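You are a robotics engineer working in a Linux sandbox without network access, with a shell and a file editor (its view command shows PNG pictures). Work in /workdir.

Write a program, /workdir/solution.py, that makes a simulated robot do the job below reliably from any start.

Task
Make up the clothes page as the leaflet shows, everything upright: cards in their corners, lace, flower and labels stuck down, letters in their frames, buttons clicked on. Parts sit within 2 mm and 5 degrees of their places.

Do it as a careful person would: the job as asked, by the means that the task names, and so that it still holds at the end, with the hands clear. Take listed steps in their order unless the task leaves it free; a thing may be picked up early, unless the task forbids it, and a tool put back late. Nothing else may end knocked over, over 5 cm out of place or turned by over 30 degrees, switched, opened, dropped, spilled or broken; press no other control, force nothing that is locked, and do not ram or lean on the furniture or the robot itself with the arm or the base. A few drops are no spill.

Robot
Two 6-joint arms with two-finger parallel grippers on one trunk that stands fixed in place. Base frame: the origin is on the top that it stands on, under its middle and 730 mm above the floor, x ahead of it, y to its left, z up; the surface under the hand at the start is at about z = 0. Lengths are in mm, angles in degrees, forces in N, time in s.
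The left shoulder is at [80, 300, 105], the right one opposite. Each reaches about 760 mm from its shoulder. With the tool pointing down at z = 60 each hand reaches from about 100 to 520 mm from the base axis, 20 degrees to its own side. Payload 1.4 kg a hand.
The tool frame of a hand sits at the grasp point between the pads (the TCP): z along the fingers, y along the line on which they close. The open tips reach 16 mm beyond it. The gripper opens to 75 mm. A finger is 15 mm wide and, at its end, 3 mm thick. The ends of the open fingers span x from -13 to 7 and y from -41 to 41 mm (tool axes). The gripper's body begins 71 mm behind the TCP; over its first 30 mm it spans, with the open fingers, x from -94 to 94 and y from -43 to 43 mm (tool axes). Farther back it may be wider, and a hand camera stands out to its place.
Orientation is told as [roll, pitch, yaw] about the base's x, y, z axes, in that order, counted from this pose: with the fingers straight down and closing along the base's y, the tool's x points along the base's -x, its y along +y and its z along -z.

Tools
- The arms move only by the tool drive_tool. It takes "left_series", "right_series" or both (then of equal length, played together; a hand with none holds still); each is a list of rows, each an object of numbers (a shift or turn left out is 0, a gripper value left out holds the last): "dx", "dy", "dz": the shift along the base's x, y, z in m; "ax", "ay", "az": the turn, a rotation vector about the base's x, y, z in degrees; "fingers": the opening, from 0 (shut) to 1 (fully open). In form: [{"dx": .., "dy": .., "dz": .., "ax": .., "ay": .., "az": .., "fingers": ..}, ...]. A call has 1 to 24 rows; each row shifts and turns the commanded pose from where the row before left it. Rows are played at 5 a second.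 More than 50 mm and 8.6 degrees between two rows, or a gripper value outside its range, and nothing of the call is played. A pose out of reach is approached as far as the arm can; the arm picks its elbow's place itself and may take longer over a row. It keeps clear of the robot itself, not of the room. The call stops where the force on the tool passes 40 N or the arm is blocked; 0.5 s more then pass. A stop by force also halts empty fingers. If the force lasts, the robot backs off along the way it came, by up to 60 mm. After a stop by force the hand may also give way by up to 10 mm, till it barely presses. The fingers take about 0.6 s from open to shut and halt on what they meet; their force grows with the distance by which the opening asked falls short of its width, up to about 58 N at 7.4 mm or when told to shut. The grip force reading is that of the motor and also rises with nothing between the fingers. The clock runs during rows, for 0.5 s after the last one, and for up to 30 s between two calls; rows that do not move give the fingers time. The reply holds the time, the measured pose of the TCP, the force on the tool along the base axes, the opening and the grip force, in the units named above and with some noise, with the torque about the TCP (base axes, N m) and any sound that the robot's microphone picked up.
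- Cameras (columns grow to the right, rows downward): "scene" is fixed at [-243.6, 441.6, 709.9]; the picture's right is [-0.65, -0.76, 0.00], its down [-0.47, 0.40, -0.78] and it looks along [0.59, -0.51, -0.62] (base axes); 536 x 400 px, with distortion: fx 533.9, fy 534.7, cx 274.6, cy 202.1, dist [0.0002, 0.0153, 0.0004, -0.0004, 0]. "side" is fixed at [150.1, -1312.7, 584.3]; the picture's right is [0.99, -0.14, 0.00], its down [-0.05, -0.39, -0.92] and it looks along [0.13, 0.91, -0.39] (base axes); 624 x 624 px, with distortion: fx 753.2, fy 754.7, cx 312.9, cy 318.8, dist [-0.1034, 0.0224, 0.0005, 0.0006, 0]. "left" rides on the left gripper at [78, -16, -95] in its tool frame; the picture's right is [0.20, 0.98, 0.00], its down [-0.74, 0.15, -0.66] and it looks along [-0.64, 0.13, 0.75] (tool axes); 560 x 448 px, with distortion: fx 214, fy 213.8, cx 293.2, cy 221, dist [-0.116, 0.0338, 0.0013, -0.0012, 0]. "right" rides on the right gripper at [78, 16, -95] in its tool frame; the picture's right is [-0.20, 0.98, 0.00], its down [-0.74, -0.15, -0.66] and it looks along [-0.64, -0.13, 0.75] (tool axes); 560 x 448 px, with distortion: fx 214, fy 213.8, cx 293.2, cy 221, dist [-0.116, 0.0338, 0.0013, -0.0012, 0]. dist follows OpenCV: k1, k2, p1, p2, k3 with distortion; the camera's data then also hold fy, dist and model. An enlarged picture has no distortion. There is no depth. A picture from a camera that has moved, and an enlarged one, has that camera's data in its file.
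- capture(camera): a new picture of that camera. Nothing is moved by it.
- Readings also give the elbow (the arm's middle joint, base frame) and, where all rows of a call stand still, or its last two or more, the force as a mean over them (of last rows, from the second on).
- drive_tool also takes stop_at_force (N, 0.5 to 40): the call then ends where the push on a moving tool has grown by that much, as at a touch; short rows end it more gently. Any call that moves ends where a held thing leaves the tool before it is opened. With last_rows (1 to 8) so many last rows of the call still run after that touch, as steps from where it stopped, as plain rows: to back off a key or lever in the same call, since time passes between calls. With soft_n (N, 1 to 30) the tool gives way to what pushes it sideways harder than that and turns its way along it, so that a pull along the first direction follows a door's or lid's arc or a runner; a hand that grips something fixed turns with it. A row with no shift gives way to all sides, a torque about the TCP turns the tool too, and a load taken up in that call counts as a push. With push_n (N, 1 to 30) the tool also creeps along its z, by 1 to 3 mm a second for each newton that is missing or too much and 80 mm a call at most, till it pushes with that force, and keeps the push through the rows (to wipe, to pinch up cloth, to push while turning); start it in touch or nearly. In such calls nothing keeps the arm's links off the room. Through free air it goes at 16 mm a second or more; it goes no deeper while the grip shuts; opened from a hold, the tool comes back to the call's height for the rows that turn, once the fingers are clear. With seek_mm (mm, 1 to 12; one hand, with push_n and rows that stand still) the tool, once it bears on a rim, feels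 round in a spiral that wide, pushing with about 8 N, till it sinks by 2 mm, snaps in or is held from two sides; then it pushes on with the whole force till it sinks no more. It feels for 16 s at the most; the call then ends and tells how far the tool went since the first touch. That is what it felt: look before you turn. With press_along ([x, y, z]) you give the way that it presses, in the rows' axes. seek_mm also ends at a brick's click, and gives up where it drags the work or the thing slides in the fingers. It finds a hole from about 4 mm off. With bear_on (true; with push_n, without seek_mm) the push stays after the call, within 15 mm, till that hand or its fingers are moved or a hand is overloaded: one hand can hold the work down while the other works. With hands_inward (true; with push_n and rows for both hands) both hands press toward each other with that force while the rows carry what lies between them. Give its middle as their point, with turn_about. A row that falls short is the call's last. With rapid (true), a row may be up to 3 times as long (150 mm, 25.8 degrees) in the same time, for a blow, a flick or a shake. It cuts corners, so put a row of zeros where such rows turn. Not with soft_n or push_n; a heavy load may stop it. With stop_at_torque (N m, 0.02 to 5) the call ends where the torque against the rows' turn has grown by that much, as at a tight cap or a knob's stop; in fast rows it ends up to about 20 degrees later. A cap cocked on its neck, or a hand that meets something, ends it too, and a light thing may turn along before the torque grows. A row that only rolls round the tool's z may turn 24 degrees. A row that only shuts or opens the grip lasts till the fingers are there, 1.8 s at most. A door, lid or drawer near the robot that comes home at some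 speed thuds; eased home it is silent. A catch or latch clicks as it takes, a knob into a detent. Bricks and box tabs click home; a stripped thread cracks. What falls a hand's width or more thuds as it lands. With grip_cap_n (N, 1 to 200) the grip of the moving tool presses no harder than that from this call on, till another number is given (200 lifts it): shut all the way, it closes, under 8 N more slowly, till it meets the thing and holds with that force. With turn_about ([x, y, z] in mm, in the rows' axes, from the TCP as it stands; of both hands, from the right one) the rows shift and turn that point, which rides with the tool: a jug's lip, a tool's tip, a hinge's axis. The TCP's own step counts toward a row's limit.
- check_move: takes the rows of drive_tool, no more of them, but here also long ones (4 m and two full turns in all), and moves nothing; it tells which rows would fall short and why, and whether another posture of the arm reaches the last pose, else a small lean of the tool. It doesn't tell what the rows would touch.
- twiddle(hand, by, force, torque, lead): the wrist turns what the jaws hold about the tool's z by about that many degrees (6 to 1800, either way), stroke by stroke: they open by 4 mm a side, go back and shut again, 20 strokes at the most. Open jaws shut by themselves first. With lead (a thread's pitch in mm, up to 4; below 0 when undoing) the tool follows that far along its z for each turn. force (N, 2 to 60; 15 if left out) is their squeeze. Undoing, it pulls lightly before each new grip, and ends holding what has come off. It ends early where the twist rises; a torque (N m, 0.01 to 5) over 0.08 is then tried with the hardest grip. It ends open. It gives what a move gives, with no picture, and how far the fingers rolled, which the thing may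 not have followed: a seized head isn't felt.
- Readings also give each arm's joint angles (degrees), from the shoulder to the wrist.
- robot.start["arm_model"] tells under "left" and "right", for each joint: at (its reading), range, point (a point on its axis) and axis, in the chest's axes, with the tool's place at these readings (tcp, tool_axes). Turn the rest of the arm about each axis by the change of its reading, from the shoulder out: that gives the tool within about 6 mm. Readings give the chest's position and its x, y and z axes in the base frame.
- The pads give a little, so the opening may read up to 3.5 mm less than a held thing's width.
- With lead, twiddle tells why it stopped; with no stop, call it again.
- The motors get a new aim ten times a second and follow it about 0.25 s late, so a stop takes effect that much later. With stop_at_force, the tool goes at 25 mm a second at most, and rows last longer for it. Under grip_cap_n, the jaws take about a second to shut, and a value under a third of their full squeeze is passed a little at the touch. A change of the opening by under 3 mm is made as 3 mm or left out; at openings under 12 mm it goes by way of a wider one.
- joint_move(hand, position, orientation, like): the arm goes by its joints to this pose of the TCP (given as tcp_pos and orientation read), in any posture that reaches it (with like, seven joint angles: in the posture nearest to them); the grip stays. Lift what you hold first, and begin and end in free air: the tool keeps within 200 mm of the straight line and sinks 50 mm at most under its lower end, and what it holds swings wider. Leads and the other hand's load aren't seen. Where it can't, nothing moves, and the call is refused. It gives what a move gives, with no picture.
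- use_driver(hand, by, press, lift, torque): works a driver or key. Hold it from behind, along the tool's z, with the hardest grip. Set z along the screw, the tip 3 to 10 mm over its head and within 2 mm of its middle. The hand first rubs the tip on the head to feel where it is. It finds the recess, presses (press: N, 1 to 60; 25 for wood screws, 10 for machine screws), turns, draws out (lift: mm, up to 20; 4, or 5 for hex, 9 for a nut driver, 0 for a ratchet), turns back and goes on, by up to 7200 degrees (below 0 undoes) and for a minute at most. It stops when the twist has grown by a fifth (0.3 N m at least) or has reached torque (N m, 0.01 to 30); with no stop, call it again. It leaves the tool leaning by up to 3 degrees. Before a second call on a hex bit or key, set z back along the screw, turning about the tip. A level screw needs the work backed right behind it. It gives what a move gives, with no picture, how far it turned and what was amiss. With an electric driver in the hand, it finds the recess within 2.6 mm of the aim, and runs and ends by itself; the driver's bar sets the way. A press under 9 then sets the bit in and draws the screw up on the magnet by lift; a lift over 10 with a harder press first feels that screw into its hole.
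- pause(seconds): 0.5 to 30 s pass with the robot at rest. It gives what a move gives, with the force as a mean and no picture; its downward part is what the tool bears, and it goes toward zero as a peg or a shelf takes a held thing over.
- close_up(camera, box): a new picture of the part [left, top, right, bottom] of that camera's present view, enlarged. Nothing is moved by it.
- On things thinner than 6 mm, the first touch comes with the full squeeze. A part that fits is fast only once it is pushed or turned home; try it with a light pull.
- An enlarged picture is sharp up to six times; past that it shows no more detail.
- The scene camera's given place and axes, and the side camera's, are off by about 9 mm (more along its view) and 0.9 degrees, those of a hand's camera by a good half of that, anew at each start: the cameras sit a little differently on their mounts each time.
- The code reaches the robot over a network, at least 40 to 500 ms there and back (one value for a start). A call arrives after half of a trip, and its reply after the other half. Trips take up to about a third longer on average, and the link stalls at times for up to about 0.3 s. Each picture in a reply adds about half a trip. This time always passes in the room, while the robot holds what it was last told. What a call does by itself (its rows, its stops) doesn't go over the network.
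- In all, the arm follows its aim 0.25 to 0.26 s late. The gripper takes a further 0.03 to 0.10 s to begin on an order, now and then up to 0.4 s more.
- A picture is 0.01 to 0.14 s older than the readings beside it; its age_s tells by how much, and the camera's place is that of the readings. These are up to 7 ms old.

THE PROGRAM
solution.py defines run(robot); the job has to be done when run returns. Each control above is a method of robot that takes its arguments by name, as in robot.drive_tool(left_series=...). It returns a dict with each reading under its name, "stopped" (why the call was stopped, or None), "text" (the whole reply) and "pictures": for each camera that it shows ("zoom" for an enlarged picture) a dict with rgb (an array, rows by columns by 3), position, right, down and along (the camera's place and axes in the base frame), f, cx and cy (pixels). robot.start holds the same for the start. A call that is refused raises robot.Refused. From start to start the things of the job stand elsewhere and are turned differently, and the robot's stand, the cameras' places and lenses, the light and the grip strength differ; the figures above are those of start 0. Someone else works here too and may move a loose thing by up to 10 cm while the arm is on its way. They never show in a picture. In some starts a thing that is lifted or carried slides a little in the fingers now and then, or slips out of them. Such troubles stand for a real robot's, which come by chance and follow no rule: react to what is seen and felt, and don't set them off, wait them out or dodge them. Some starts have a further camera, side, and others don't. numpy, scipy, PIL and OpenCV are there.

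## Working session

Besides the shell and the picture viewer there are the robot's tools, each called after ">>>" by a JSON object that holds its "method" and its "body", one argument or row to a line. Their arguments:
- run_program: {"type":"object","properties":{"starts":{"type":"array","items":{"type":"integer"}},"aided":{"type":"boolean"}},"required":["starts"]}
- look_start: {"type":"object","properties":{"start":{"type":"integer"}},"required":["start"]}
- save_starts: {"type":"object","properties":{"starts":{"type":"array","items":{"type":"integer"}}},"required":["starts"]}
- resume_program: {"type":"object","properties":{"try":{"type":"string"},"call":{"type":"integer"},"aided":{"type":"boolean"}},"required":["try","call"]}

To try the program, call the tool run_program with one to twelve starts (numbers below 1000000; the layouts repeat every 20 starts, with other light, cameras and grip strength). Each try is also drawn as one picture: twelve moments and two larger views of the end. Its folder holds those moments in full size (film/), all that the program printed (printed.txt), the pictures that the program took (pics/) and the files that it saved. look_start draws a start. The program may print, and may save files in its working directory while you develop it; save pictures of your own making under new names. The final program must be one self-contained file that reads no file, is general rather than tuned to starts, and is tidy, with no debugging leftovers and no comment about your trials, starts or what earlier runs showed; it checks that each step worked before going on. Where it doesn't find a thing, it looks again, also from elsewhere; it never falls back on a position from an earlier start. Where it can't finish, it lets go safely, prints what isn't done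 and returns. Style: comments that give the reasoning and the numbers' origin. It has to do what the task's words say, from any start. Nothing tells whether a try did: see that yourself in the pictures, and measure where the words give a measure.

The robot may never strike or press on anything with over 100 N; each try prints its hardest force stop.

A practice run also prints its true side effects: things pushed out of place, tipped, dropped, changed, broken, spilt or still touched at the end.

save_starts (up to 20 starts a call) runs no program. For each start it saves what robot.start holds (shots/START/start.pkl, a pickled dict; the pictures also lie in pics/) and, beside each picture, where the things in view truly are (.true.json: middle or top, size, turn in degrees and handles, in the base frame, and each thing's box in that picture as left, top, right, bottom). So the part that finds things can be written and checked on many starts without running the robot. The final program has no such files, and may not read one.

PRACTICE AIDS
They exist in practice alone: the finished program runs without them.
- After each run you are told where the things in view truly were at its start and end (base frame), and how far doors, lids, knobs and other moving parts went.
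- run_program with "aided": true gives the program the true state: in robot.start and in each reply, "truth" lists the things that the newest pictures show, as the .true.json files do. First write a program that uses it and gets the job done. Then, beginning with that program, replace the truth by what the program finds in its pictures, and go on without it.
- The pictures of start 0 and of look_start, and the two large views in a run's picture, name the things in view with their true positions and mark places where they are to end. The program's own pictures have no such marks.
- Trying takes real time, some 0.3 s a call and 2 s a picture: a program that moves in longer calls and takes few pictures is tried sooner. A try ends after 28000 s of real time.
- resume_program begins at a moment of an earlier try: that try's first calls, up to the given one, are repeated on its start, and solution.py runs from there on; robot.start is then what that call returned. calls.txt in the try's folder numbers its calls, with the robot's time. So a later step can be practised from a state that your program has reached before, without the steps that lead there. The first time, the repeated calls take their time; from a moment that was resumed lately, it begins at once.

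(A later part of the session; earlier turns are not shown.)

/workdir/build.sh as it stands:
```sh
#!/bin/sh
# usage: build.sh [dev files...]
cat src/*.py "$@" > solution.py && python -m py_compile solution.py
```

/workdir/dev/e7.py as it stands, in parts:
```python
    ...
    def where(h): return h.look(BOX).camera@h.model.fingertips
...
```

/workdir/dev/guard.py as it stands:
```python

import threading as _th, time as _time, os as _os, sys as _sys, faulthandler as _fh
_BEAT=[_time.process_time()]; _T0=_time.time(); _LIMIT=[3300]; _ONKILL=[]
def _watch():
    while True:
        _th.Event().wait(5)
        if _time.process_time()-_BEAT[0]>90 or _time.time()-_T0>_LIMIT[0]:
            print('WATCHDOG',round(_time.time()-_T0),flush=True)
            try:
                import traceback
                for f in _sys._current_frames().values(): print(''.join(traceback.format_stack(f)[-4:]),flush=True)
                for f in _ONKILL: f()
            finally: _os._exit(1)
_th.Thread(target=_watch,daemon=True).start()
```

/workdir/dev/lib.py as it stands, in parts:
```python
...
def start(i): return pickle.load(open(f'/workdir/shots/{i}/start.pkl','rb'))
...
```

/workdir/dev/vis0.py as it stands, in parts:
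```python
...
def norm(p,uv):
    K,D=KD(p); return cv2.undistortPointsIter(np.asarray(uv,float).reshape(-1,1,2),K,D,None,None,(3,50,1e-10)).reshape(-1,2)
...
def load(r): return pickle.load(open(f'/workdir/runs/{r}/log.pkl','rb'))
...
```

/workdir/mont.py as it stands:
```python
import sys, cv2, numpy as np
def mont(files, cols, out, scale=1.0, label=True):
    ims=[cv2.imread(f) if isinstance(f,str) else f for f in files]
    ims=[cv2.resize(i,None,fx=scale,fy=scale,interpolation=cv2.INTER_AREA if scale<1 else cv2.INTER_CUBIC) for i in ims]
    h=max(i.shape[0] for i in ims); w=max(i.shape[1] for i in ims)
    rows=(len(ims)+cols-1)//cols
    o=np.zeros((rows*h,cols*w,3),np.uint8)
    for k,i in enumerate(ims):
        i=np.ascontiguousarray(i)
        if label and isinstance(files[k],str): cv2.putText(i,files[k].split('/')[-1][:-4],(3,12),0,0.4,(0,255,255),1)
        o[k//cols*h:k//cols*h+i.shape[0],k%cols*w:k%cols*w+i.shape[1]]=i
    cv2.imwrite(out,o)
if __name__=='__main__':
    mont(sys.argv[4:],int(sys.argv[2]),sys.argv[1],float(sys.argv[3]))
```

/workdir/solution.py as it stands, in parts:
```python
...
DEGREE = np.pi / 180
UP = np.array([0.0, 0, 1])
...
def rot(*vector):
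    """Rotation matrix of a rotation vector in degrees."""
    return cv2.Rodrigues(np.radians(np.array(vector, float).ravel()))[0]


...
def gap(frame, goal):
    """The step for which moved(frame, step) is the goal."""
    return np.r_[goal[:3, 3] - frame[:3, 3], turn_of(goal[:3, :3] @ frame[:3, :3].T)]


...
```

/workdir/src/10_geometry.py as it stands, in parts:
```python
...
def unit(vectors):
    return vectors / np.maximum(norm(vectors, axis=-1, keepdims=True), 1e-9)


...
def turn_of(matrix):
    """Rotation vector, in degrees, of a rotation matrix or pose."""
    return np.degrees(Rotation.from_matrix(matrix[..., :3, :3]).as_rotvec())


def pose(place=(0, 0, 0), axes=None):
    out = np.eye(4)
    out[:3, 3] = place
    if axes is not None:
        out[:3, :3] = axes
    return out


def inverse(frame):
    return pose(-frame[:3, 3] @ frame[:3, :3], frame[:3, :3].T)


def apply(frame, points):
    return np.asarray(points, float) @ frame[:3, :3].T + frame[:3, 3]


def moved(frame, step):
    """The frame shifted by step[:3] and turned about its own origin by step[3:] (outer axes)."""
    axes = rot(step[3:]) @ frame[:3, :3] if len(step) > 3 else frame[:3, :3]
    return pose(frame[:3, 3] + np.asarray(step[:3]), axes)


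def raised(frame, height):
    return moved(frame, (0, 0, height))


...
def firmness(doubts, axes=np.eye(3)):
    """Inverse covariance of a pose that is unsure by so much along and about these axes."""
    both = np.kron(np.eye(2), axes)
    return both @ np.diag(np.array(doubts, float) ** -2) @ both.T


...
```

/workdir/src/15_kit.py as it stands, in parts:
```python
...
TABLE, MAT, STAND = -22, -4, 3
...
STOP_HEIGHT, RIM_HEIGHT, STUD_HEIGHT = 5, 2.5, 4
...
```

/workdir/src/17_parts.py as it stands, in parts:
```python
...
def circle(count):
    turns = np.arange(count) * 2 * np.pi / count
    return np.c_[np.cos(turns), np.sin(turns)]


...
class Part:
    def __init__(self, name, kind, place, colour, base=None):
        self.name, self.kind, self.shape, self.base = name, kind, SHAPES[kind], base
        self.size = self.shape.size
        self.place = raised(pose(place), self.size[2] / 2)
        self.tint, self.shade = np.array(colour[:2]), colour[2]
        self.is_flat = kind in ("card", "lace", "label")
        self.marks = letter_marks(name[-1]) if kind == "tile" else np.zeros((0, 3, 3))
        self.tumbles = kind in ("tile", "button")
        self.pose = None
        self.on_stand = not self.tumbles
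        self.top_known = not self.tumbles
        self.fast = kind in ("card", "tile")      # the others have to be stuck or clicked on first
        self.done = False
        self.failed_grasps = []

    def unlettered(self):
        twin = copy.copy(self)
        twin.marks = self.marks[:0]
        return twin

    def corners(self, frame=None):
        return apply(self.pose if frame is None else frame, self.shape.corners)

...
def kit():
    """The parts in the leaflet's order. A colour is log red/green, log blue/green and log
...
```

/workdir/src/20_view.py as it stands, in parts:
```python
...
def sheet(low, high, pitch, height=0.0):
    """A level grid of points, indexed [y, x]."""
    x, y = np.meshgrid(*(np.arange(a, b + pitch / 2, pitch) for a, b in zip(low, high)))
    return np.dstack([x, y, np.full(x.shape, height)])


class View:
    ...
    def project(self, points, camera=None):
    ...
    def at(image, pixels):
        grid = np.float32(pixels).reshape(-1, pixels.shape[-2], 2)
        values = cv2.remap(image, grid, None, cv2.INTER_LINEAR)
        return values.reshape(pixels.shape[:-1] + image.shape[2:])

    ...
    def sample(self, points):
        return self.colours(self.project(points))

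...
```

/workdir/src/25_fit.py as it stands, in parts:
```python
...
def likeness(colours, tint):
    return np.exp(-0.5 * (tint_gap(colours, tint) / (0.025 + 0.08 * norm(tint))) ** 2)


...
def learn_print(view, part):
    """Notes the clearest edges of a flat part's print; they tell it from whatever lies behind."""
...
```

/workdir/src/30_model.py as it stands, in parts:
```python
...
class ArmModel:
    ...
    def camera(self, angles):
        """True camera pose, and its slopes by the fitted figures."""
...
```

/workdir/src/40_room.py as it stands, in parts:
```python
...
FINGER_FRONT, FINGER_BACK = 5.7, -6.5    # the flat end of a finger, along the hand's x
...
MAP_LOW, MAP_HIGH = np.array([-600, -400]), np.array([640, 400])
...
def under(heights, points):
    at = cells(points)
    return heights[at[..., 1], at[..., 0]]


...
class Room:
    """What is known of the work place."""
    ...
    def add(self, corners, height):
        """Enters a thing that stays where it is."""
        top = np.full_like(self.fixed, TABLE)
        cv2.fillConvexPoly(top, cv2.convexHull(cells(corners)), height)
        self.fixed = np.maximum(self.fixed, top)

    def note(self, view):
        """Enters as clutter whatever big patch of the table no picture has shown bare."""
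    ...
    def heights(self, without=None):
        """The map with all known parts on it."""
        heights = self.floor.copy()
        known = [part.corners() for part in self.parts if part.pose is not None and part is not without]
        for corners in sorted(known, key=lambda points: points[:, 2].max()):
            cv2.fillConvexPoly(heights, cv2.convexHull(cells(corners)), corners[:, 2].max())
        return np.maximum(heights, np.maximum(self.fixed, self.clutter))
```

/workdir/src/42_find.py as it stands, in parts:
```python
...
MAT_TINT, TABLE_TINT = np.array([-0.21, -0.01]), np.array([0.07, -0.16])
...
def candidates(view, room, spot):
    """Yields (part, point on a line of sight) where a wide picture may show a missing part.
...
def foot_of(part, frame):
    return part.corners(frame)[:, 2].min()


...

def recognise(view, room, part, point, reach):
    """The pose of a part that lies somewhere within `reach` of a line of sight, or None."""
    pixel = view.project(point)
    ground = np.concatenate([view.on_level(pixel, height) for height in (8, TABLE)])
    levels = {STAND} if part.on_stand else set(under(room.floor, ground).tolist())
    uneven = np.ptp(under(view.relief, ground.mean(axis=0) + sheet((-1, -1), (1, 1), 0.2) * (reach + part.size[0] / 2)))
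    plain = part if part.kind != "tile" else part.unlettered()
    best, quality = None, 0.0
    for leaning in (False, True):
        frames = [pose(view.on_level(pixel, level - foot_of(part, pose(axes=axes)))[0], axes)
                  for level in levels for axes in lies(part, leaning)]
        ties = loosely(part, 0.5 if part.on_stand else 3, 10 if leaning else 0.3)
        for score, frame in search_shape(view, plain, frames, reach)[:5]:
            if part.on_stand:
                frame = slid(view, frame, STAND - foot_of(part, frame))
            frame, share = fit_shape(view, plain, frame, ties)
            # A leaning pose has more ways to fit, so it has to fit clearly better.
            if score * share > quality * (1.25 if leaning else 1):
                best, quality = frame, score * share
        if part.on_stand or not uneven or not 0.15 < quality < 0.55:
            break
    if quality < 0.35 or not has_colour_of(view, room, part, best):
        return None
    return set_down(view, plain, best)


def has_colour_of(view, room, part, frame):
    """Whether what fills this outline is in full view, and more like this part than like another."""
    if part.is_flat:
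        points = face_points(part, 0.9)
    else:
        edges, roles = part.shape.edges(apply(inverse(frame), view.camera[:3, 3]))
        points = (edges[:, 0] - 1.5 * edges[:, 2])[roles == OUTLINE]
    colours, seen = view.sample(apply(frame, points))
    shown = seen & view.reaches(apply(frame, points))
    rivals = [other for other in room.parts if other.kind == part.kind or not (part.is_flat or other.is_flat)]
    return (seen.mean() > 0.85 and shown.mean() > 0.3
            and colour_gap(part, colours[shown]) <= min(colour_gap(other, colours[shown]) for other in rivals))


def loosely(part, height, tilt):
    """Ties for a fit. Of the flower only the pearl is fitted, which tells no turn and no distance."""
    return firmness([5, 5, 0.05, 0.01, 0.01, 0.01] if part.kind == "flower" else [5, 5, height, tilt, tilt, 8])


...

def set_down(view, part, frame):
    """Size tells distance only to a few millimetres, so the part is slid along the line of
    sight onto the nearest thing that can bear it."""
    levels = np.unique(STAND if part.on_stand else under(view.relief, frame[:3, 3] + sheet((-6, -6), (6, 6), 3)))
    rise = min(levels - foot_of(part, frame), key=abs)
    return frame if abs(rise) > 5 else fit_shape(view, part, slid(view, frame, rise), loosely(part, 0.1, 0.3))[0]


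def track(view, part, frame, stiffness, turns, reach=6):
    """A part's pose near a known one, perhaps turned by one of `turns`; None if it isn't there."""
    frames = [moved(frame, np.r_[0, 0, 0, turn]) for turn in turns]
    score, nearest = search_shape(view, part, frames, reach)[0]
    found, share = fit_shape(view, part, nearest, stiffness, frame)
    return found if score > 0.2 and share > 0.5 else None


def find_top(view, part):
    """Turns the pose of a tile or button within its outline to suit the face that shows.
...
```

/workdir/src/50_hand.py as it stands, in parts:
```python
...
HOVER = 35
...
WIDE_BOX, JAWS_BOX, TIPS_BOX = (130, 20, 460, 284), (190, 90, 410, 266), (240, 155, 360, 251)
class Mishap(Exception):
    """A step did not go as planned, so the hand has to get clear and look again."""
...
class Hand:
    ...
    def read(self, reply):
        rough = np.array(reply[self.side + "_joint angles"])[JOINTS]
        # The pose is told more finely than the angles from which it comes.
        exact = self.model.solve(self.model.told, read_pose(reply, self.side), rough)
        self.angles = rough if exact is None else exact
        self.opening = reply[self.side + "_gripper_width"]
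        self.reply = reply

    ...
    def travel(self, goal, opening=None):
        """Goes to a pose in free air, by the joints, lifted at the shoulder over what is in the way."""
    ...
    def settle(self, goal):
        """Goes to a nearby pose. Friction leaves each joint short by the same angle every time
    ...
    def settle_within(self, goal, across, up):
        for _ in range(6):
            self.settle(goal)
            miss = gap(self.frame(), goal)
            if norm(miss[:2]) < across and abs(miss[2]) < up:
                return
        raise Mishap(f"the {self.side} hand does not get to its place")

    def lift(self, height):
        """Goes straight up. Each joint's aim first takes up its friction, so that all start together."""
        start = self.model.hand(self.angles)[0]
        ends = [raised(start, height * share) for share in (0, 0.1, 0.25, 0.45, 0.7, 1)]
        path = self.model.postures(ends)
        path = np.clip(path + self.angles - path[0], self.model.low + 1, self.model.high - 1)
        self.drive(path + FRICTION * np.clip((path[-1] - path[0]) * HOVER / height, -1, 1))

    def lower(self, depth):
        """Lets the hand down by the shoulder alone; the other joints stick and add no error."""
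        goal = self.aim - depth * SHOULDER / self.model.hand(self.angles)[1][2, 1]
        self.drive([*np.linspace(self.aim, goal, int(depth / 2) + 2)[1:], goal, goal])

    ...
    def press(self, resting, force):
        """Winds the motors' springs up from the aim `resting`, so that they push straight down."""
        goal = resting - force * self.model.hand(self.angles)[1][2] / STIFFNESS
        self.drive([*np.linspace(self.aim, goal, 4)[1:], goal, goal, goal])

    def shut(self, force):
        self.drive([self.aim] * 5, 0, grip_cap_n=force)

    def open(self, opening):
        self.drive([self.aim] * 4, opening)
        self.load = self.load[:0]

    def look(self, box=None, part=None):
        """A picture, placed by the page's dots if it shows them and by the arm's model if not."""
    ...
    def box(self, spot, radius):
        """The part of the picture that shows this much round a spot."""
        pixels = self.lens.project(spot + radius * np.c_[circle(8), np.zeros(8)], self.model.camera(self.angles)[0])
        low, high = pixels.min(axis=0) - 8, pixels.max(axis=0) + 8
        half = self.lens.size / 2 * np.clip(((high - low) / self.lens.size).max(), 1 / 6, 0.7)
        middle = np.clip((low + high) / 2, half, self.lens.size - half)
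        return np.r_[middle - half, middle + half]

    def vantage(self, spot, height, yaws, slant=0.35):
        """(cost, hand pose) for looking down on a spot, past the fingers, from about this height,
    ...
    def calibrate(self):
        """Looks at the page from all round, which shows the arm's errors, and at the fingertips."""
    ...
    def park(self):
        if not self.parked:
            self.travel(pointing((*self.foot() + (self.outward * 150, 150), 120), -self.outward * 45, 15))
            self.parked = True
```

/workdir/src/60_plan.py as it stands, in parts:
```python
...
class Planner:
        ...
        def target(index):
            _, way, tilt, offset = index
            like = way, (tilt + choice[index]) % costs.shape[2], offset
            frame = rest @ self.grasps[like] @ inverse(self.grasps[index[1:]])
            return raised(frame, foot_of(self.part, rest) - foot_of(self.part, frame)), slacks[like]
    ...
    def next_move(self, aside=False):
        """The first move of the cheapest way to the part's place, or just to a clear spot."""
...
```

```bash
cd /workdir && python - <<'E'
p='src/42_find.py'; s=open(p).read()
a=s.index("def recognise"); b=s.index("def has_colour_of")
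t=s[a:b].replace("part.on_stand","on_stand").replace("point, reach):","point, reach, on_stand):").replace("set_down(view, plain, best)","set_down(view, plain, best, on_stand)")
t=t.replace("set(under(room.floor, ground).tolist())","{*under(room.floor, ground), *under(view.relief, ground)}")
s=s[:a]+t+s[b:]
s=s.replace("def set_down(view, part, frame):","def set_down(view, part, frame, on_stand):").replace("STAND if part.on_stand","STAND if on_stand")
s=s.replace('''    frames = [moved(frame, np.r_[0, 0, 0, turn]) for turn in turns]
''','''    part = part if part.top_known else part.unlettered()
    frames = [moved(frame, np.r_[0, 0, 0, turn]) for turn in turns]
''')
open(p,'w').write(s)
p='src/17_parts.py'; s=open(p).read()
s=s.replace("        self.on_stand = not self.tumbles\n","        self.stand = None\n")
open(p,'w').write(s)
E
cat > src/65_move.py <<'E'


# ---------------------------------------------------------------------------------------------
# One move of one part
# ---------------------------------------------------------------------------------------------

# Newtons. Cards buckle and the flower crushes in a hard grip; a button must not slip as it is pushed on.
GRIPS = {"card": 12, "lace": 15, "flower": 12, "label": 25, "tile": 30, "button": 50}
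GLUE_PRESS, CLICK_PRESSES = 9, (10, 16, 22, 28, 33)


class Handling:
    def __init__(self, part, move):
        self.part, self.move, self.hand = part, move, move.hand
        self.held = None       # the part's pose in the hand frame
        self.taken_at = None

    def carry_out(self):
        try:
            self.take()
            if self.move.final:
                self.put()
            else:
                self.lay(self.move.target @ self.move.grasp, foot_of(self.part, self.move.target), self.move.release)
        except Mishap:
            self.part.failed_grasps.append(self.move.index)
            self.get_clear()
            raise

    def take(self):
        hand, part, move = self.hand, self.part, self.move
        goal = move.source @ move.grasp
        hand.travel(raised(goal, HOVER), move.width + 2 * move.slack)
        hand.settle(raised(goal, part.corners()[:, 2].max() + 9 - goal[2, 3]))
        seen = track(hand.look(JAWS_BOX, part), part, part.pose, loosely(part, 0.2, 0.3), np.outer((-3, 0, 3), UP))
        if seen is None:
            raise Mishap("it is not where it was seen")
        source, part.pose = seen @ inverse(part.pose) @ move.source, seen
        hand.settle_within(source @ move.grasp, min(1.3, move.slack / 2), 0.7 if part.is_flat else 1)
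        hand.shut(GRIPS[part.kind])
        if not -4 < hand.opening - move.width < 2:
            raise Mishap(f"the fingers closed to {hand.opening} mm on its {move.width} mm")

        # The pads have centred and squared it, and it still lies at its known height.
        view, frame, meant = hand.look(JAWS_BOX, part), hand.frame(), inverse(move.grasp)
        guess = frame @ moved(meant, gap(meant, inverse(frame) @ source) * (1, 0, 1, 0, 1, 0))
        ties = firmness([9, 0.5, 9, 1, 9, 1], frame[:3, :3]) + loosely(part, 0.2, 3 if part.tumbles else 0.4)
        seen = track(view, part, guess, ties, np.zeros((1, 3)), 3)
        self.held = inverse(frame) @ (guess if seen is None else seen)
        self.taken_at = frame, foot_of(part, part.pose), move.slack
        hand.load, part.pose = part.corners(self.held), None
        hand.lift(HOVER)

    def holds(self):
        return self.held is not None and self.hand.opening > self.move.width - 5

    def watch(self):
        """The held part's pose in the hand frame, by a new picture."""
        hand, part = self.hand, self.part
        if not self.holds():
            raise Mishap("it slipped out of the fingers")
        view, frame = hand.look(JAWS_BOX, part), hand.frame()
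        guess = frame @ self.held
        turning = 0.01 if part.kind == "flower" else 1
        for slid_by, turns in ((0, (0,)), (1, range(-30, 31, 5))):
            doubts = np.r_[1 + 4 * slid_by, 0.5, 0.2 + 4 * slid_by, turning * np.array([0.5, 1 + 14 * slid_by, 0.5])]
            seen = track(view, part, guess, firmness(doubts, frame[:3, :3]), np.outer(turns, frame[:3, 1]), 3 + 9 * slid_by)
            if seen is not None and slid_by:
                self.held = inverse(frame) @ seen
            if seen is not None and (slid_by or norm(gap(guess, seen) / (1, 1, 1, 2, 2, 2)) < 1.3):
                return inverse(frame) @ seen
        raise Mishap("it can't be made out between the fingers")

    def put(self):
        hand, part = self.hand, self.part
        place = self.move.target
        if part.base:
            # What it is glued on has a little play; half way suits both that and the page.
            place = moved(place, gap(part.place, part.base.pose @ inverse(part.base.place) @ part.place)
                          * (0.5, 0.5, 0, 0, 0, 0.5))
        hand.travel(raised(place @ self.move.grasp, HOVER))
        for _ in range(4):
            hand.lower(self.line_up(place) + 4)
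            if self.seat(place):
                break
            hand.lift(12)
        else:
            raise Mishap("it does not go in")
        self.let_go(self.move.release)
        if part.base and part.is_flat:
            self.press_down(place)

    def line_up(self, place):
        """Brings the part to just over its place, from where lower() will land it. Gives its height."""
        hand, part = self.hand, self.part
        # The height at which it first meets something, and the gap kept above that.
        meets, clear = (0, 3.4) if part.base else (STUD_HEIGHT if part.kind == "button" else RIM_HEIGHT, 2.8)
        hand.settle(raised(place, meets + 10) @ inverse(self.watch()))
        for attempt in range(10):
            held, descent = self.watch(), hand.descent()
            now = hand.frame() @ held
            height = now[2, 3] - place[2, 3]
            miss = gap(moved(now, descent * (height - meets)), place)
            if height < meets + clear + 2.5 and norm(miss[:2]) < 0.45 + 0.05 * attempt and (part.tumbles or abs(miss[5]) < 0.6):
                return height
            hand.settle(moved(raised(place, meets), -descent * clear) @ inverse(held))
        raise Mishap("it can't be lined up with its place")

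    def seat(self, place):
        """Presses the part home. Gives False if it is not in."""
        hand, part, resting = self.hand, self.part, self.hand.aim
        if part.base:
            part.fast = True      # glue holds from the first touch, so it must not be lifted again
            hand.press(resting, GLUE_PRESS)
        elif part.kind == "button":
            for force in CLICK_PRESSES:
                hand.press(resting, force)
                if "click" in hand.reply["text"]:
                    part.fast = True
                    break
        else:
            hand.press(resting, 3)
        hand.press(resting, -2)
        if part.base or part.kind == "button":
            return part.fast
        held = self.watch()
        miss = gap(place, hand.frame() @ held)
        return norm(miss[:2]) < 1.5 and miss[2] < 1.3

    def let_go(self, slack):
        self.hand.open(self.move.width + 2 * slack)
        self.part.pose, self.held = self.hand.frame() @ self.held, None
        self.hand.lift(HOVER)

    def press_down(self, place):
        """Presses a glued part down with the fingertips."""
        hand = self.hand
        goal = pose(place[:3, 3], (place @ self.move.grasp)[:3, :3])
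        tips = apply(goal, [(FINGER_FRONT, 0, 0), (FINGER_BACK, 0, 0)])
        tip = tips[tips[:, 2] < tips[:, 2].min() + 0.5].mean(axis=0)
        goal = moved(goal, place[:3, 3] + UP * self.part.size[2] / 2 - tip)
        hand.open(6)
        hand.settle(moved(goal, -6 * hand.descent()))
        hand.lower(hand.frame()[2, 3] - goal[2, 3] + 4)
        resting = hand.aim
        hand.press(resting, GLUE_PRESS)
        hand.press(resting, -2)
        hand.lift(HOVER)

    def lay(self, goal, level, slack):
        """Sets the part down on that level, with the hand at about this pose."""
        hand = self.hand
        goal = raised(goal, level - foot_of(self.part, goal @ self.held))
        hand.travel(raised(goal, HOVER))
        hand.settle(moved(goal, -7 * hand.descent()))
        hand.lower(hand.frame()[2, 3] - goal[2, 3] + 1.5)
        self.let_go(slack)

    def get_clear(self):
        """After a mishap: what is still held goes back to where it lay, and the hand rises."""
        hand, part = self.hand, self.part
        for _ in range(3):
            try:
                if self.holds() and not (part.fast and part.kind not in ("card", "tile")):
                    hand.lift(20)
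                    self.lay(*self.taken_at)
                elif self.held is not None:
                    self.let_go(self.move.release)
                else:
                    hand.open(max(hand.opening + 4, self.move.width + 2 * self.move.slack))
                    hand.lift(HOVER)
                return
            except Mishap as mishap:
                print(f"{part.name}: {mishap}")
E
cat > src/70_job.py <<'E'


# ---------------------------------------------------------------------------------------------
# The job
# ---------------------------------------------------------------------------------------------

# Pictures of these spots from 210 mm up cover the mat and the table round it.
SURVEY = [np.array([side * x, y, MAT], float) for side in (-1, 1)
          for x, y in ((100, 140), (130, -10), (130, -150), (360, -150), (360, 0), (330, 150))]
ALL_SIDES = (0, 90, 180, 270)
STEPS = (("card",), ("lace",), ("flower",), ("label",), ("tile",), ("button",))


class Job:
    def __init__(self, robot):
        self.parts = kit()
        self.room = Room(self.parts)
        self.hands = [Hand(robot, side, self.room) for side in ("right", "left")]

    def use(self, hand):
        """The arms share the page, so the one that isn't needed goes out of the way."""
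        for other in self.hands:
            if other is not hand:
                other.park()
        return hand

    def get_ready(self):
        for hand in self.hands:
            self.use(hand).calibrate()
        feet = [hand.foot() for hand in self.hands]
        # The arms' own bases, and the foot of the camera mast behind them.
        for foot in feet + [np.mean(feet, axis=0) - (0, 60)]:
            self.room.add(foot + 46 * circle(16), 110)
        for spot in SURVEY:
            self.scan(self.go_look(spot, 210, (0,)), spot)

    def go_look(self, spot, height, yaws, slant=0.35):
        """Brings a camera over a spot, from one of these sides if it can be had. Gives the hand."""
        for sides in (yaws, ALL_SIDES):
            options = [(*hand.vantage(spot, height, sides, slant), hand) for hand in self.hands]
            cost, goal, hand = min(options, key=lambda option: option[0] + 12 * option[2].parked)
            if np.isfinite(cost):
                self.use(hand).travel(goal, 12 if height > 150 else 60)
                return hand
        return None

    def scan(self, hand, spot):
        """Takes a wide picture; forgets the parts that have gone and looks into what may be a missing one."""
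        if hand is None:
            return
        view = hand.look()
        self.room.note(view)
        for part in self.parts:
            if part.pose is not None and not part.done and unit(view.camera[:3, 3] - part.pose[:3, 3])[2] > 0.64:
                colours, seen = view.sample(part.pose[:3, 3] + sheet((-4, -4), (4, 4), 1))
                if (seen * likeness(colours.mean(axis=0), MAT_TINT)).mean() > 0.5:
                    part.pose = None
        for part, point in candidates(view, self.room, spot):
            self.identify(hand, part, point, 12 if part.is_flat else 8)

    def identify(self, hand, part, point, reach):
        """Looks for a part near a point in an enlarged picture."""
        view = hand.look(hand.box(point, norm(part.size) / 2 + reach / 2), part)
        near_stand = not part.tumbles and (part.stand is None or norm((point - part.stand)[:2]) < part.size[0] / 2)
        # A grasp that closed on nothing may mean that it lies lower than was thought.
        for on_stand in ((True, False), (False, True))[len(part.failed_grasps) % 3 == 2] if near_stand else (False,):
            part.pose = recognise(view, self.room, part, point, reach, on_stand)
            if part.pose is not None:
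                if on_stand and part.stand is None:
                    part.stand = part.pose[:3, 3]
                    self.room.add(part.corners(), STAND)
                if part.tumbles:
                    part.top_known = find_top(view, part)
                break
        return view

    def inspect(self, part):
        """Looks closely at where a part was last seen."""
        spot, normal = part.pose[:3, 3].copy(), part.pose[:3, 2]
        spot[2] = min(spot[2], under(self.room.heights(without=part), spot) + 10)
        if abs(normal[2]) < 0.7:
            yaw = np.arctan2(normal[0], -normal[1]) / DEGREE
            hand = self.go_look(spot, 125, (yaw, yaw + 180), 0.7)
        else:
            hand = self.go_look(spot, 135, ALL_SIDES)
        if hand is None:
            raise Mishap("it lies out of reach")
        self.scan(hand, spot)
        if part.pose is not None and norm((part.pose[:3, 3] - spot)[:2]) < 1:
            view = self.identify(hand, part, spot, 8)
            if part.pose is None:
                self.scan(hand, spot)
            elif part.is_flat and not len(part.marks):
                learn_print(view, part)
        if part.pose is None:
            self.identify(hand, part, spot, 50)

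    def locate(self, part):
        """Finds out where a part lies now, looking from more and more places if need be."""
        last = part.place[:3, 3] if part.pose is None else part.pose[:3, 3]
        if part.pose is not None:
            self.inspect(part)
        for yaws, spot in itertools.product(((-60, 60), (0,)), sorted([last] + SURVEY, key=lambda spot: norm(spot - last))):
            if part.pose is not None:
                return
            self.scan(self.go_look(spot, 190, yaws), spot)
            if part.pose is not None:
                self.inspect(part)

    @staticmethod
    def in_place(part):
        if part.pose is None or not (part.fast and part.top_known):
            return False
        miss = gap(part.place, part.pose)
        turn = np.arccos(min(part.pose[2, 2], 1)) / DEGREE if part.kind == "button" else norm(miss[3:])
        # Corners and frames leave under a millimetre of play; what is further out sits on their rim.
        return norm(miss[:2]) < (2 if part.base else 1.6) and abs(miss[2]) < 1.5 and turn < 5

    def move(self, part, aside=False):
        """Makes the part's next move. Gives False if there is none."""
        move = Planner(self.room, self.hands, part).next_move(aside or not part.top_known)
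        if move is not None:
            self.use(move.hand)
            Handling(part, move).carry_out()
        return move is not None

    def make_room(self, part):
        """Moves a tile or button that lies close to the part, or to its place, out of the way."""
        for other in self.parts:
            if other.tumbles and not other.done and other is not part and other.pose is not None:
                if min(norm((other.pose - frame)[:2, 3]) for frame in (part.pose, part.place)) < norm(part.size) / 2 + 25:
                    self.locate(other)
                    if other.pose is not None and self.move(other, aside=True):
                        return True
        return False

    def place(self, part):
        """Looks and moves by turns until the part is seen in its place."""
        for _ in range(8):
            try:
                self.locate(part)
                part.done = self.in_place(part)
                stuck = part.fast and part.kind not in ("card", "tile")
                if part.done or stuck or part.pose is None or not (self.move(part) or self.make_room(part)):
                    return
            except Mishap as mishap:
                print(f"{part.name}: {mishap}")

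    def make_up(self):
        for kinds in STEPS:
            for part in [part for part in self.parts if part.kind in kinds] * 2:
                if not part.done and (part.base is None or part.base.done):
                    self.place(part)


def run(robot):
    job = Job(robot)
    try:
        job.get_ready()
        job.make_up()
        job.use(None)
    except (Mishap, robot.Refused) as trouble:
        print("Gave up:", trouble)
    left = [part.name for part in job.parts if not part.done]
    print("Not done: " + ", ".join(left) if left else "The page is made up.")
E
cat > /tmp/p.py <<'E'
exec(open('/workdir/dev/lib.py').read())
class R: pass
E={}
for e in load('010_start1'):
    if e['kind']=='pic': E[e['side']]=(e['errors'],e['tips'])
def setup(s):
    r=R(); r.start=start(s); T=json.load(open(sorted(glob.glob(f'/workdir/shots/{s}/pics/*true.json'))[0]))['things']
    Y=[t for t in T if t['name']=='style card'][0]['centre'][1]-205
    J=Job(r)
    for h in J.hands: h.model.errors[:3]=(Y+45,-6.5,0)
    feet=[h.foot() for h in J.hands]
    for foot in feet + [np.mean(feet, axis=0) - (0, 60)]: J.room.add(foot + 46 * circle(16), 110)
    G=sheet(MAP_LOW,MAP_HIGH,1); J.room.clutter=np.float32(TABLE+np.where(abs(G[...,0])<212,1.8*np.maximum(G[...,1]-198,0),0))
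    for p,t in zip(J.parts,T):
        p.pose=pose((Y-t['centre'][1],t['centre'][0]-336.5,t['centre'][2]-22. if p.tumbles else STAND+p.size[2]/2),rot(0,0,t['yaw']+90)@rot(t['tilt'],0,0))
        if not p.tumbles: J.room.add(p.corners(),STAND)
    return J,Y
if __name__=='__main__':
  for s in map(int,sys.argv[1:]):
    J,Y=setup(s); out=[]; t0=time.time()
    from buttons import BUT
    for p,b in zip(J.parts[16:],BUT.get(s,[])): p.pose=pose((*b,under(J.room.floor,np.array(b))+5))
    for p in J.parts:
        if p.pose is None: continue
        o=p.name[-1] if p.tumbles else p.name[:4]
        for k in range(5):
            m=Planner(J.room,J.hands,p).next_move()
            if m is None: o+=f' NONE{p.pose[:3,3]}'; break
            tl=lambda F:int(round(np.degrees(np.arcsin(-(F@m.grasp)[2,0]))))
            o+=f' {m.hand.side[0]}{tl(m.source)}/{tl(m.target)}'+('' if m.slack==6 else f's{m.slack}')+(f'o{m.index[3]}' if m.index[3] else '')
            if m.final: break
            c=m.target[:3,:3]; i=abs(c[2]).argmax(); a=c[:,i]*np.sign(c[2,i]); ax=np.cross(a,UP)
            F=moved(m.target,np.r_[0,0,0,unit(ax)*np.degrees(np.arcsin(norm(ax)))]); p.pose=raised(F,foot_of(p,m.target)-foot_of(p,F)); o+=f't{np.degrees(np.arcsin(norm(ax))):.0f}@{F[0,3]:.0f},{F[1,3]:.0f}'
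        p.pose=p.place; out.append(o)
    print(s,Y,f'{time.time()-t0:.0f}s',' | '.join(out))
E
timeout 500 python /tmp/p.py 0 1 2 6
```

```text
0 -70.0 8s outf l5/5 | flor l20/20 | styl l0/0 | bran l10/10 | lace l20/20 | flow r10/10 | grey r0/0 | red  r0/0 | blac r0/0 | C r10/10o1 | L r0/0t0@142,-47 r5/5o1 | O r-20/-20s3.5o1 | T r-10/-10o1 | H r35/-35o1t20@142,-47 r-30/40o2t20@142,-47 r0/0o1 | E r0/0o1 | S r35/35o2t0@142,-47 r-35/40o1t15@142,-47 r0/0o1
1 -70.0 6s outf l5/5 | flor l20/20 | styl l0/0 | bran l10/10 | lace l20/20 | flow r10/10 | grey r0/0 | red  r0/0 | blac r0/0 | C r-35/35o1t20@142,-47 r-30/40o2t20@142,-47 r10/10o1 | L r10/10o1 | O r0/0t0@142,-47 r5/5o1 | T r0/0o1 | H r0/0o1 | E r5/5o1 | S r0/0o1 | 1 r0/0 | 2 r0/0 | 3 r-5/-5s3.5o5 | 4 r0/0
2 -20.0 11s outf l0/0 | flor l10/10 | styl l0/0 | bran l0/0 | lace l10/10 | flow l10/10 | grey r0/0 | red  r0/0 | blac r0/0 | C r5/5s3.5o4t0@180,-47 r-35/35o1t20@-154,-47 l5/5o1 | L r0/0t0@180,-47 r40/-30o1t20@180,-47 r15/15o1 | O r0/0t0@180,-47 r10/10o1 | T r5/5o1 | H r0/0t0@180,-47 r5/5o1 | E r10/10o1 | S r0/0o1 | 1 r0/0 | 2 r0/0 | 3 r0/0 | 4 r0/0
6 -70.0 5s outf l5/5 | flor l20/20 | styl l0/0 | bran l10/10 | lace l20/20 | flow r10/10 | grey r0/0 | red  r0/0 | blac r0/0 | C r10/10o1 | L r5/5o1 | O r-40/10s2.0o7t0@142,-46 r40/-30o1t20@142,-46 r5/5o1 | T r25/25o2 | H r0/0o1 | E r0/0o1 | S r0/0o1 | 1 r0/0 | 2 r0/0 | 3 r0/0 | 4 r15/15o2
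```

```bash
cd /workdir && (timeout 500 python /tmp/p.py 3 4 5 7 8 9 10 11 > /tmp/p1.txt & timeout 500 python /tmp/p.py 12 13 14 15 16 17 18 19 > /tmp/p2.txt; wait); cat /tmp/p1.txt /tmp/p2.txt | sed 's/@[-0-9,]*//g' | python -c "
import sys
for l in sys.stdin:
    a=l.strip().split(' | '); print(a[0][:14],[x for x in a if 'NONE' in x or 's2' in x or len(x)>38 or any(k in x for k in ('/30','/35','/40')) and 't' not in x[5:]])"
cat > dev/shim.py <<'E'

import pickle, time, traceback
np.set_printoptions(precision=1, suppress=True, linewidth=200)
LOGF=open('log.pk','wb'); TXT=open('log.txt','w'); TAG=[('ready',)]; N=[0]; JOB=[]; _print=print
def say(*a): _print(f'{N[0]:4d}',*a,file=TXT,flush=True)
def print(*a,**k): say('##',*a); _print(*a,**k)
def dump(**e): pickle.dump(dict(e,n=N[0],tag=TAG[0]),LOGF); LOGF.flush()
class _Robot:
    def __init__(s,r): s.r=r; s.start=r.start; s.Refused=r.Refused; s.last=None
    def __getattr__(s,k):
        def call(**a):
            s.last=r=getattr(s.r,k)(**a); N[0]+=1; _BEAT[0]=time.process_time()
            if k in('drive_tool','joint_move'):
                x=[l for l in r['text'].split('\n') if l and not l.startswith(('left_','right_','chest','t:'))]
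                if x or r['stopped']: say('   text',x,r['stopped'])
            return r
        return call
def wrap(cls,name,after=None,before=None):
    f=getattr(cls,name) if cls else globals()[name]
    def g(*a,**k):
        if before: before(*a,**k)
        r=f(*a,**k)
        if after: after(r,*a,**k)
        return r
    if cls: setattr(cls,name,g)
    else: globals()[name]=g
def P6(F): return None if F is None else np.r_[F[:3,3],turn_of(F)]
def _looked(v,s,*a,**k):
    d=dict(v.__dict__); d.pop('clear'); d.pop('relief'); d['rgb']=cv2.imencode('.jpg',v.rgb,[1,96,cv2.IMWRITE_JPEG_SAMPLING_FACTOR,cv2.IMWRITE_JPEG_SAMPLING_FACTOR_444])[1]
    s.view=v; dump(kind='pic',side=s.side,aim=s.aim.copy(),q=s.angles.copy(),view=d,w=s.opening,errors=s.model.errors.copy(),tips=s.model.fingertips.copy(),drift=s.drift,truth=s.robot.last.get('truth'),poses=[p.pose for p in s.room.parts])
wrap(Hand,'look',_looked)
wrap(Hand,'read',lambda r,s,rep: dump(kind='move',side=s.side,q=s.angles.copy(),reply={k:v for k,v in dict(rep).items() if k not in('pictures','text','arm_model')}))
wrap(Hand,'drive',lambda r,s,*a,**k: dump(kind='aim',side=s.side,q=s.angles.copy(),aim=s.aim.copy()))
wrap(Hand,'calibrate',lambda r,s: say('cal',s.side,len(s.model.sightings),s.foot()))
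wrap(Hand,'shut',lambda r,s,f: say('   shut',s.opening,s.reply[s.side+'_gripper_force']))
wrap(Hand,'lower',lambda r,s,d: say(f'   lower {d:.1f} F',s.reply.get(s.side+'_mean force'),'at',s.frame()[:3,3]))
wrap(Hand,'press',lambda r,s,q,f: say(f'   press {f} F',s.reply.get(s.side+'_mean force'),'at',s.frame()[:3,3]))
wrap(Job,'identify',lambda r,j,h,p,pt,reach: say('  id',p.name,pt,reach,'->',P6(p.pose),p.top_known,'dots',r.dots))
wrap(None,'recognise',lambda r,v,room,p,*a: dump(kind='rec',part=p.name,args=a,out=r,marks=p.marks if p.is_flat else None))
def _tracked(r,v,p,F,*a):
    dump(kind='track',part=p.name,args=(F,*a),out=r,marks=p.marks if p.is_flat else None,top=p.top_known)
    if r is None or norm(gap(F,r))>1.3: say('    track',None if r is None else gap(F,r))
wrap(None,'track',_tracked)
wrap(Handling,'watch',lambda r,h: say('   watch',gap(h.move.target,h.hand.frame()@r),'dots',h.hand.view.dots))
def _move(h):
    m=h.move; tl=lambda F:int(round(np.degrees(np.arcsin(-(F@m.grasp)[2,0])))); TAG[0]=(h.part.name,)
    say(' MOVE',h.part.name,m.hand.side,'tilt',tl(m.source),tl(m.target),'idx',*m.index,'slack',m.slack,m.release,'final' if m.final else m.target[:3,3])
wrap(Handling,'carry_out',None,_move)
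def _placed(r,j,p): say('PLACED' if p.done else 'FAILED',p.name,None if p.pose is None else gap(p.place,p.pose),'t',j.hands[0].reply['t'])
wrap(Job,'place',_placed,lambda j,p:TAG.__setitem__(0,(p.name,)))
def _ready(r,j): say('missing',[p.name for p in j.parts if p.pose is None]); dump(kind='room',fixed=np.float16(j.room.fixed),clutter=np.float16(j.room.clutter))
wrap(Job,'get_ready',_ready,lambda j:JOB.append(j))
_run=run
def run(robot):
    pickle.dump({k:v for k,v in dict(robot.start).items()},open('start.pkl','wb')); r=_Robot(robot)
    try:
        _run(r); j=JOB[0]; TAG[0]=('end',)
        h=j.go_look(np.zeros(3),230,(0,),0.15); v=h.look(h.box(np.zeros(3),125))
        cv2.imwrite('end.png',v.at(v.rgb,v.project(sheet((-110,-110),(110,110),.4,6)[::-1]))[...,::-1]); j.use(None)
    except Exception: print(traceback.format_exc()[-900:])
    _print('calls',N[0],'cpu',round(time.process_time()),'wall',round(time.time()-_T0))
E
cp /tmp/p.py dev/plantest.py; ./build.sh dev/guard.py dev/shim.py
```

```text
3 30.0 7s outf []
4 -70.0 5s out []
5 -20.0 1s out []
7 -70.0 9s out ['H NONE[324.  187.5 -13. ]']
8 -20.0 5s out []
9 -120.0 6s ou ['flor l30/30']
10 -70.0 10s o []
11 -70.0 2s ou ['blac NONE[282.   85.5   6. ]']
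12 -120.0 6s o ['flor l30/30', 'T r-15/-15s2.0o3']
13 -20.0 5s ou []
14 -70.0 5s ou []
15 -120.0 7s o ['flor l30/30']
16 -20.0 8s ou []
17 -70.0 1s ou []
18 -70.0 7s ou ['S NONE[277.  188.5 -13. ]']
19 -70.0 5s ou []
```

>>> {"method": "run_program", "body": {
  "starts": [5,0],
  "aided": true
}}

```text
start 5: the program crashed; ended at 3485 s after 1940 calls; force stops 12, the hardest at 84 N; side effects: page is still touched; picture: runs/011_start5/film.png
truly, at the start (base frame, mm): outfit card middle [453.0, 185.0, 28.0], turned -90.0 degrees; floral card middle [353.0, 310.0, 28.0], turned -90.0 degrees; style card middle [353.0, 185.0, 28.0], turned -90.0 degrees; brands card middle [453.0, 310.0, 28.0], turned -90.0 degrees; lace trim middle [258.0, 290.0, 27.0], turned -90.0 degrees; peach flower middle [258.0, 175.0, 33.0], turned -90.0 degrees; clothing label middle [338.0, -280.0, 28.0], turned -90.0 degrees; clothing label middle [338.0, -365.0, 28.0], turned -90.0 degrees; clothing label middle [338.0, -195.0, 28.0], turned -90.0 degrees; letter tile middle [505.0, -250.0, 24.0], turned 127.0 degrees; letter tile middle [488.0, -343.0, 24.0], turned -94.0 degrees; letter tile middle [411.0, -388.0, 24.0], turned 109.0 degrees; letter tile middle [369.0, -198.0, 24.0], turned -146.0 degrees; letter tile middle [437.0, -266.0, 24.0], turned -100.0 degrees; letter tile middle [408.0, -197.0, 24.0], turned -106.0 degrees; letter tile middle [451.0, -403.0, 24.0], turned -150.0 degrees
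truly, at the end (base frame, mm): outfit card middle [288.0, -100.0, 48.0], turned -133.0 degrees; floral card middle [252.0, -153.0, 37.0], turned -100.0 degrees; style card middle [202.0, -95.0, 43.0], turned -100.0 degrees; brands card middle [173.0, -139.0, 34.0], turned -100.0 degrees; lace trim middle [257.0, 289.0, 27.0], turned -90.0 degrees; peach flower middle [258.0, 175.0, 33.0], turned -90.0 degrees; clothing label middle [338.0, -280.0, 28.0], turned -90.0 degrees; clothing label middle [338.0, -365.0, 28.0], turned -90.0 degrees; clothing label middle [341.0, -197.0, 28.0], turned -99.0 degrees; letter tile middle [392.0, -166.0, 24.0], turned 140.0 degrees; letter tile middle [364.0, -174.0, 27.0], turned -132.0 degrees; letter tile middle [306.0, -146.0, 47.0], turned -100.0 degrees; letter tile middle [305.0, -165.0, 45.0], turned -101.0 degrees; letter tile middle [260.0, -160.0, 24.0], turned -136.0 degrees; letter tile middle [301.0, -184.0, 41.0], turned -100.0 degrees; letter tile middle [296.0, -208.0, 39.0], turned -100.0 degrees
ow the measured one
button 4: the right arm was stopped: stopped in row 3 (right hand): the force on the tool passed its limit at 63 N (the readings are from after the stop); the commanded pose is now the measured one
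button 4: the right arm was stopped: stopped in row 4 (right hand): the force on the tool passed its limit at 62 N (the readings are from after the stop); the commanded pose is now the measured one
button 4: the right arm was stopped: stopped in row 3 (right hand): the force on the tool passed its limit at 52 N (the readings are from after the stop); the commanded pose is now the measured one
button 4: the right arm was stopped: stopped in row 4 (right hand): the force on the tool passed its limit at 64 N (the readings are from after the stop); the commanded pose is now the measured one
button 1: the right arm was stopped: stopped in row 4 (right hand): the force on the tool passed its limit at 64 N (the readings are from after the stop); the commanded pose is now the measured one
button 1: the right arm was stopped: stopped in row 4 (right hand): the force on the tool passed its limit at 51 N (the readings are from after the stop); the commanded pose is now the measured one
button 1: it is not where it was seen
button 1: the right arm fell short of its goal
button 1: it is not where it was seen
button 1: the right arm was stopped: stopped in row 4 (right hand): the force on the tool passed its limit at 49 N (the readings are from after the stop); the commanded pose is now the measured one
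WATCHDOG 3300
    self._bootstrap_inner()
    self.run()
    self._target(*self._args, **self._kwargs)
  File "solution.py", line 1750, in _watch
    for f in _sys._current_frames().values(): print(''.join(traceback.format_stack(f)[-4:]),flush=True)

  File "solution.py", line 1765, in call
    s.last=r=getattr(s.r,k)(**a); N[0]+=1; _BEAT[0]=time.process_time()

start 0: the program crashed; ended at 3662 s after 1996 calls; force stops 2, the hardest at 41 N; side effects: none; picture: runs/011_start0/film.png
truly, at the start (base frame, mm): outfit card middle [453.0, 135.0, 28.0], turned -90.0 degrees; floral card middle [353.0, 260.0, 28.0], turned -90.0 degrees; style card middle [353.0, 135.0, 28.0], turned -90.0 degrees; brands card middle [453.0, 260.0, 28.0], turned -90.0 degrees; lace trim middle [258.0, 240.0, 27.0], turned -90.0 degrees; peach flower middle [258.0, 125.0, 33.0], turned -90.0 degrees; clothing label middle [338.0, -330.0, 28.0], turned -90.0 degrees; clothing label middle [338.0, -415.0, 28.0], turned -90.0 degrees; clothing label middle [338.0, -245.0, 28.0], turned -90.0 degrees; letter tile middle [461.0, -291.0, 24.0], turned 74.0 degrees; letter tile middle [425.0, -382.0, 24.0], turned -59.0 degrees; letter tile middle [327.0, -458.0, 24.0], turned 11.0 degrees; letter tile middle [490.0, -32.0, 24.0], turned -87.0 degrees; letter tile middle [482.0, -505.0, 6.0], turned -175.0 degrees; letter tile middle [466.0, -212.0, 24.0], turned -100.0 degrees; letter tile middle [557.0, -300.0, 9.0], turned 71.0 degrees
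truly, at the end (base frame, mm): outfit card middle [373.0, -207.0, 38.0], turned -110.0 degrees; floral card middle [344.0, -289.0, 38.0], turned -109.0 degrees; style card middle [295.0, -191.0, 39.0], turned -109.0 degrees; brands card middle [269.0, -262.0, 38.0], turned -109.0 degrees; lace trim middle [261.0, 234.0, 27.0], turned -90.0 degrees; peach flower middle [258.0, 125.0, 33.0], turned -90.0 degrees; clothing label middle [339.0, -330.0, 28.0], turned -85.0 degrees; clothing label middle [338.0, -413.0, 28.0], turned -90.0 degrees; clothing label middle [338.0, -239.0, 28.0], turned -87.0 degrees; letter tile middle [429.0, -208.0, 41.0], turned -109.0 degrees; letter tile middle [421.0, -232.0, 41.0], turned -109.0 degrees; letter tile middle [412.0, -256.0, 41.0], turned -109.0 degrees; letter tile middle [404.0, -279.0, 41.0], turned -109.0 degrees; letter tile middle [396.0, -303.0, 41.0], turned -109.0 degrees; letter tile middle [388.0, -327.0, 41.0], turned -109.0 degrees; letter tile middle [380.0, -350.0, 41.0], turned -109.0 degrees
 arm fell short of its goal
lace: the right arm fell short of its goal
lace: the right arm fell short of its goal
lace: the right arm fell short of its goal
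lace: the right arm fell short of its goal
letter C: the right arm fell short of its goal
letter C: the right arm fell short of its goal
letter C: it does not go in
letter L: the right arm fell short of its goal
letter L: the right arm fell short of its goal
letter O: it does not go in
letter O: it is not where it was seen
letter O: it is not where it was seen
letter S: the right hand does not get to its place
letter S: the right arm fell short of its goal
letter S: the right hand does not get to its place
letter S: the right arm was stopped: stopped in row 1 (right hand): the force on the tool passed its limit at 40 N (the readings are from after the stop); the commanded pose is now the measured one
letter S: the right hand does not get to its place
button 1: the right arm does not reach
button 1: it does not go in
button 1: it can't be lined up with its place
button 1: the right arm fell short of its goal
button 1: it can't be lined up with its place
button 1: the right arm was stopped: stopped in row 6 (right hand): the force on the tool passed its limit at 41 N (the readings are from after the stop); the commanded pose is now the measured one
button 1: it is not where it was seen
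button 1: the right hand does not get to its place
button 1: the right hand does not get to its place
button 2: the right arm fell short of its goal
WATCHDOG 3300
    self._bootstrap_inner()
    self.run()
    self._target(*self._args, **self._kwargs)
  File "solution.py", line 1750, in _watch
    for f in _sys._current_frames().values(): print(''.join(traceback.format_stack(f)[-4:]),flush=True)

  File "solution.py", line 1637, in identify
    view = hand.look(hand.box(point, norm(part.size) / 2 + reach / 2), part)
  File "solution.py", line 1775, in g
    r=f(*a,**k)
  File "solution.py", line 1201, in look
    pixels = find_dots(view, 104)
  File "solution.py", line 367, in find_dots
    good = ((cv2.dilate(smooth, around) - cv2.erode(smooth, around) < 0.36)
```

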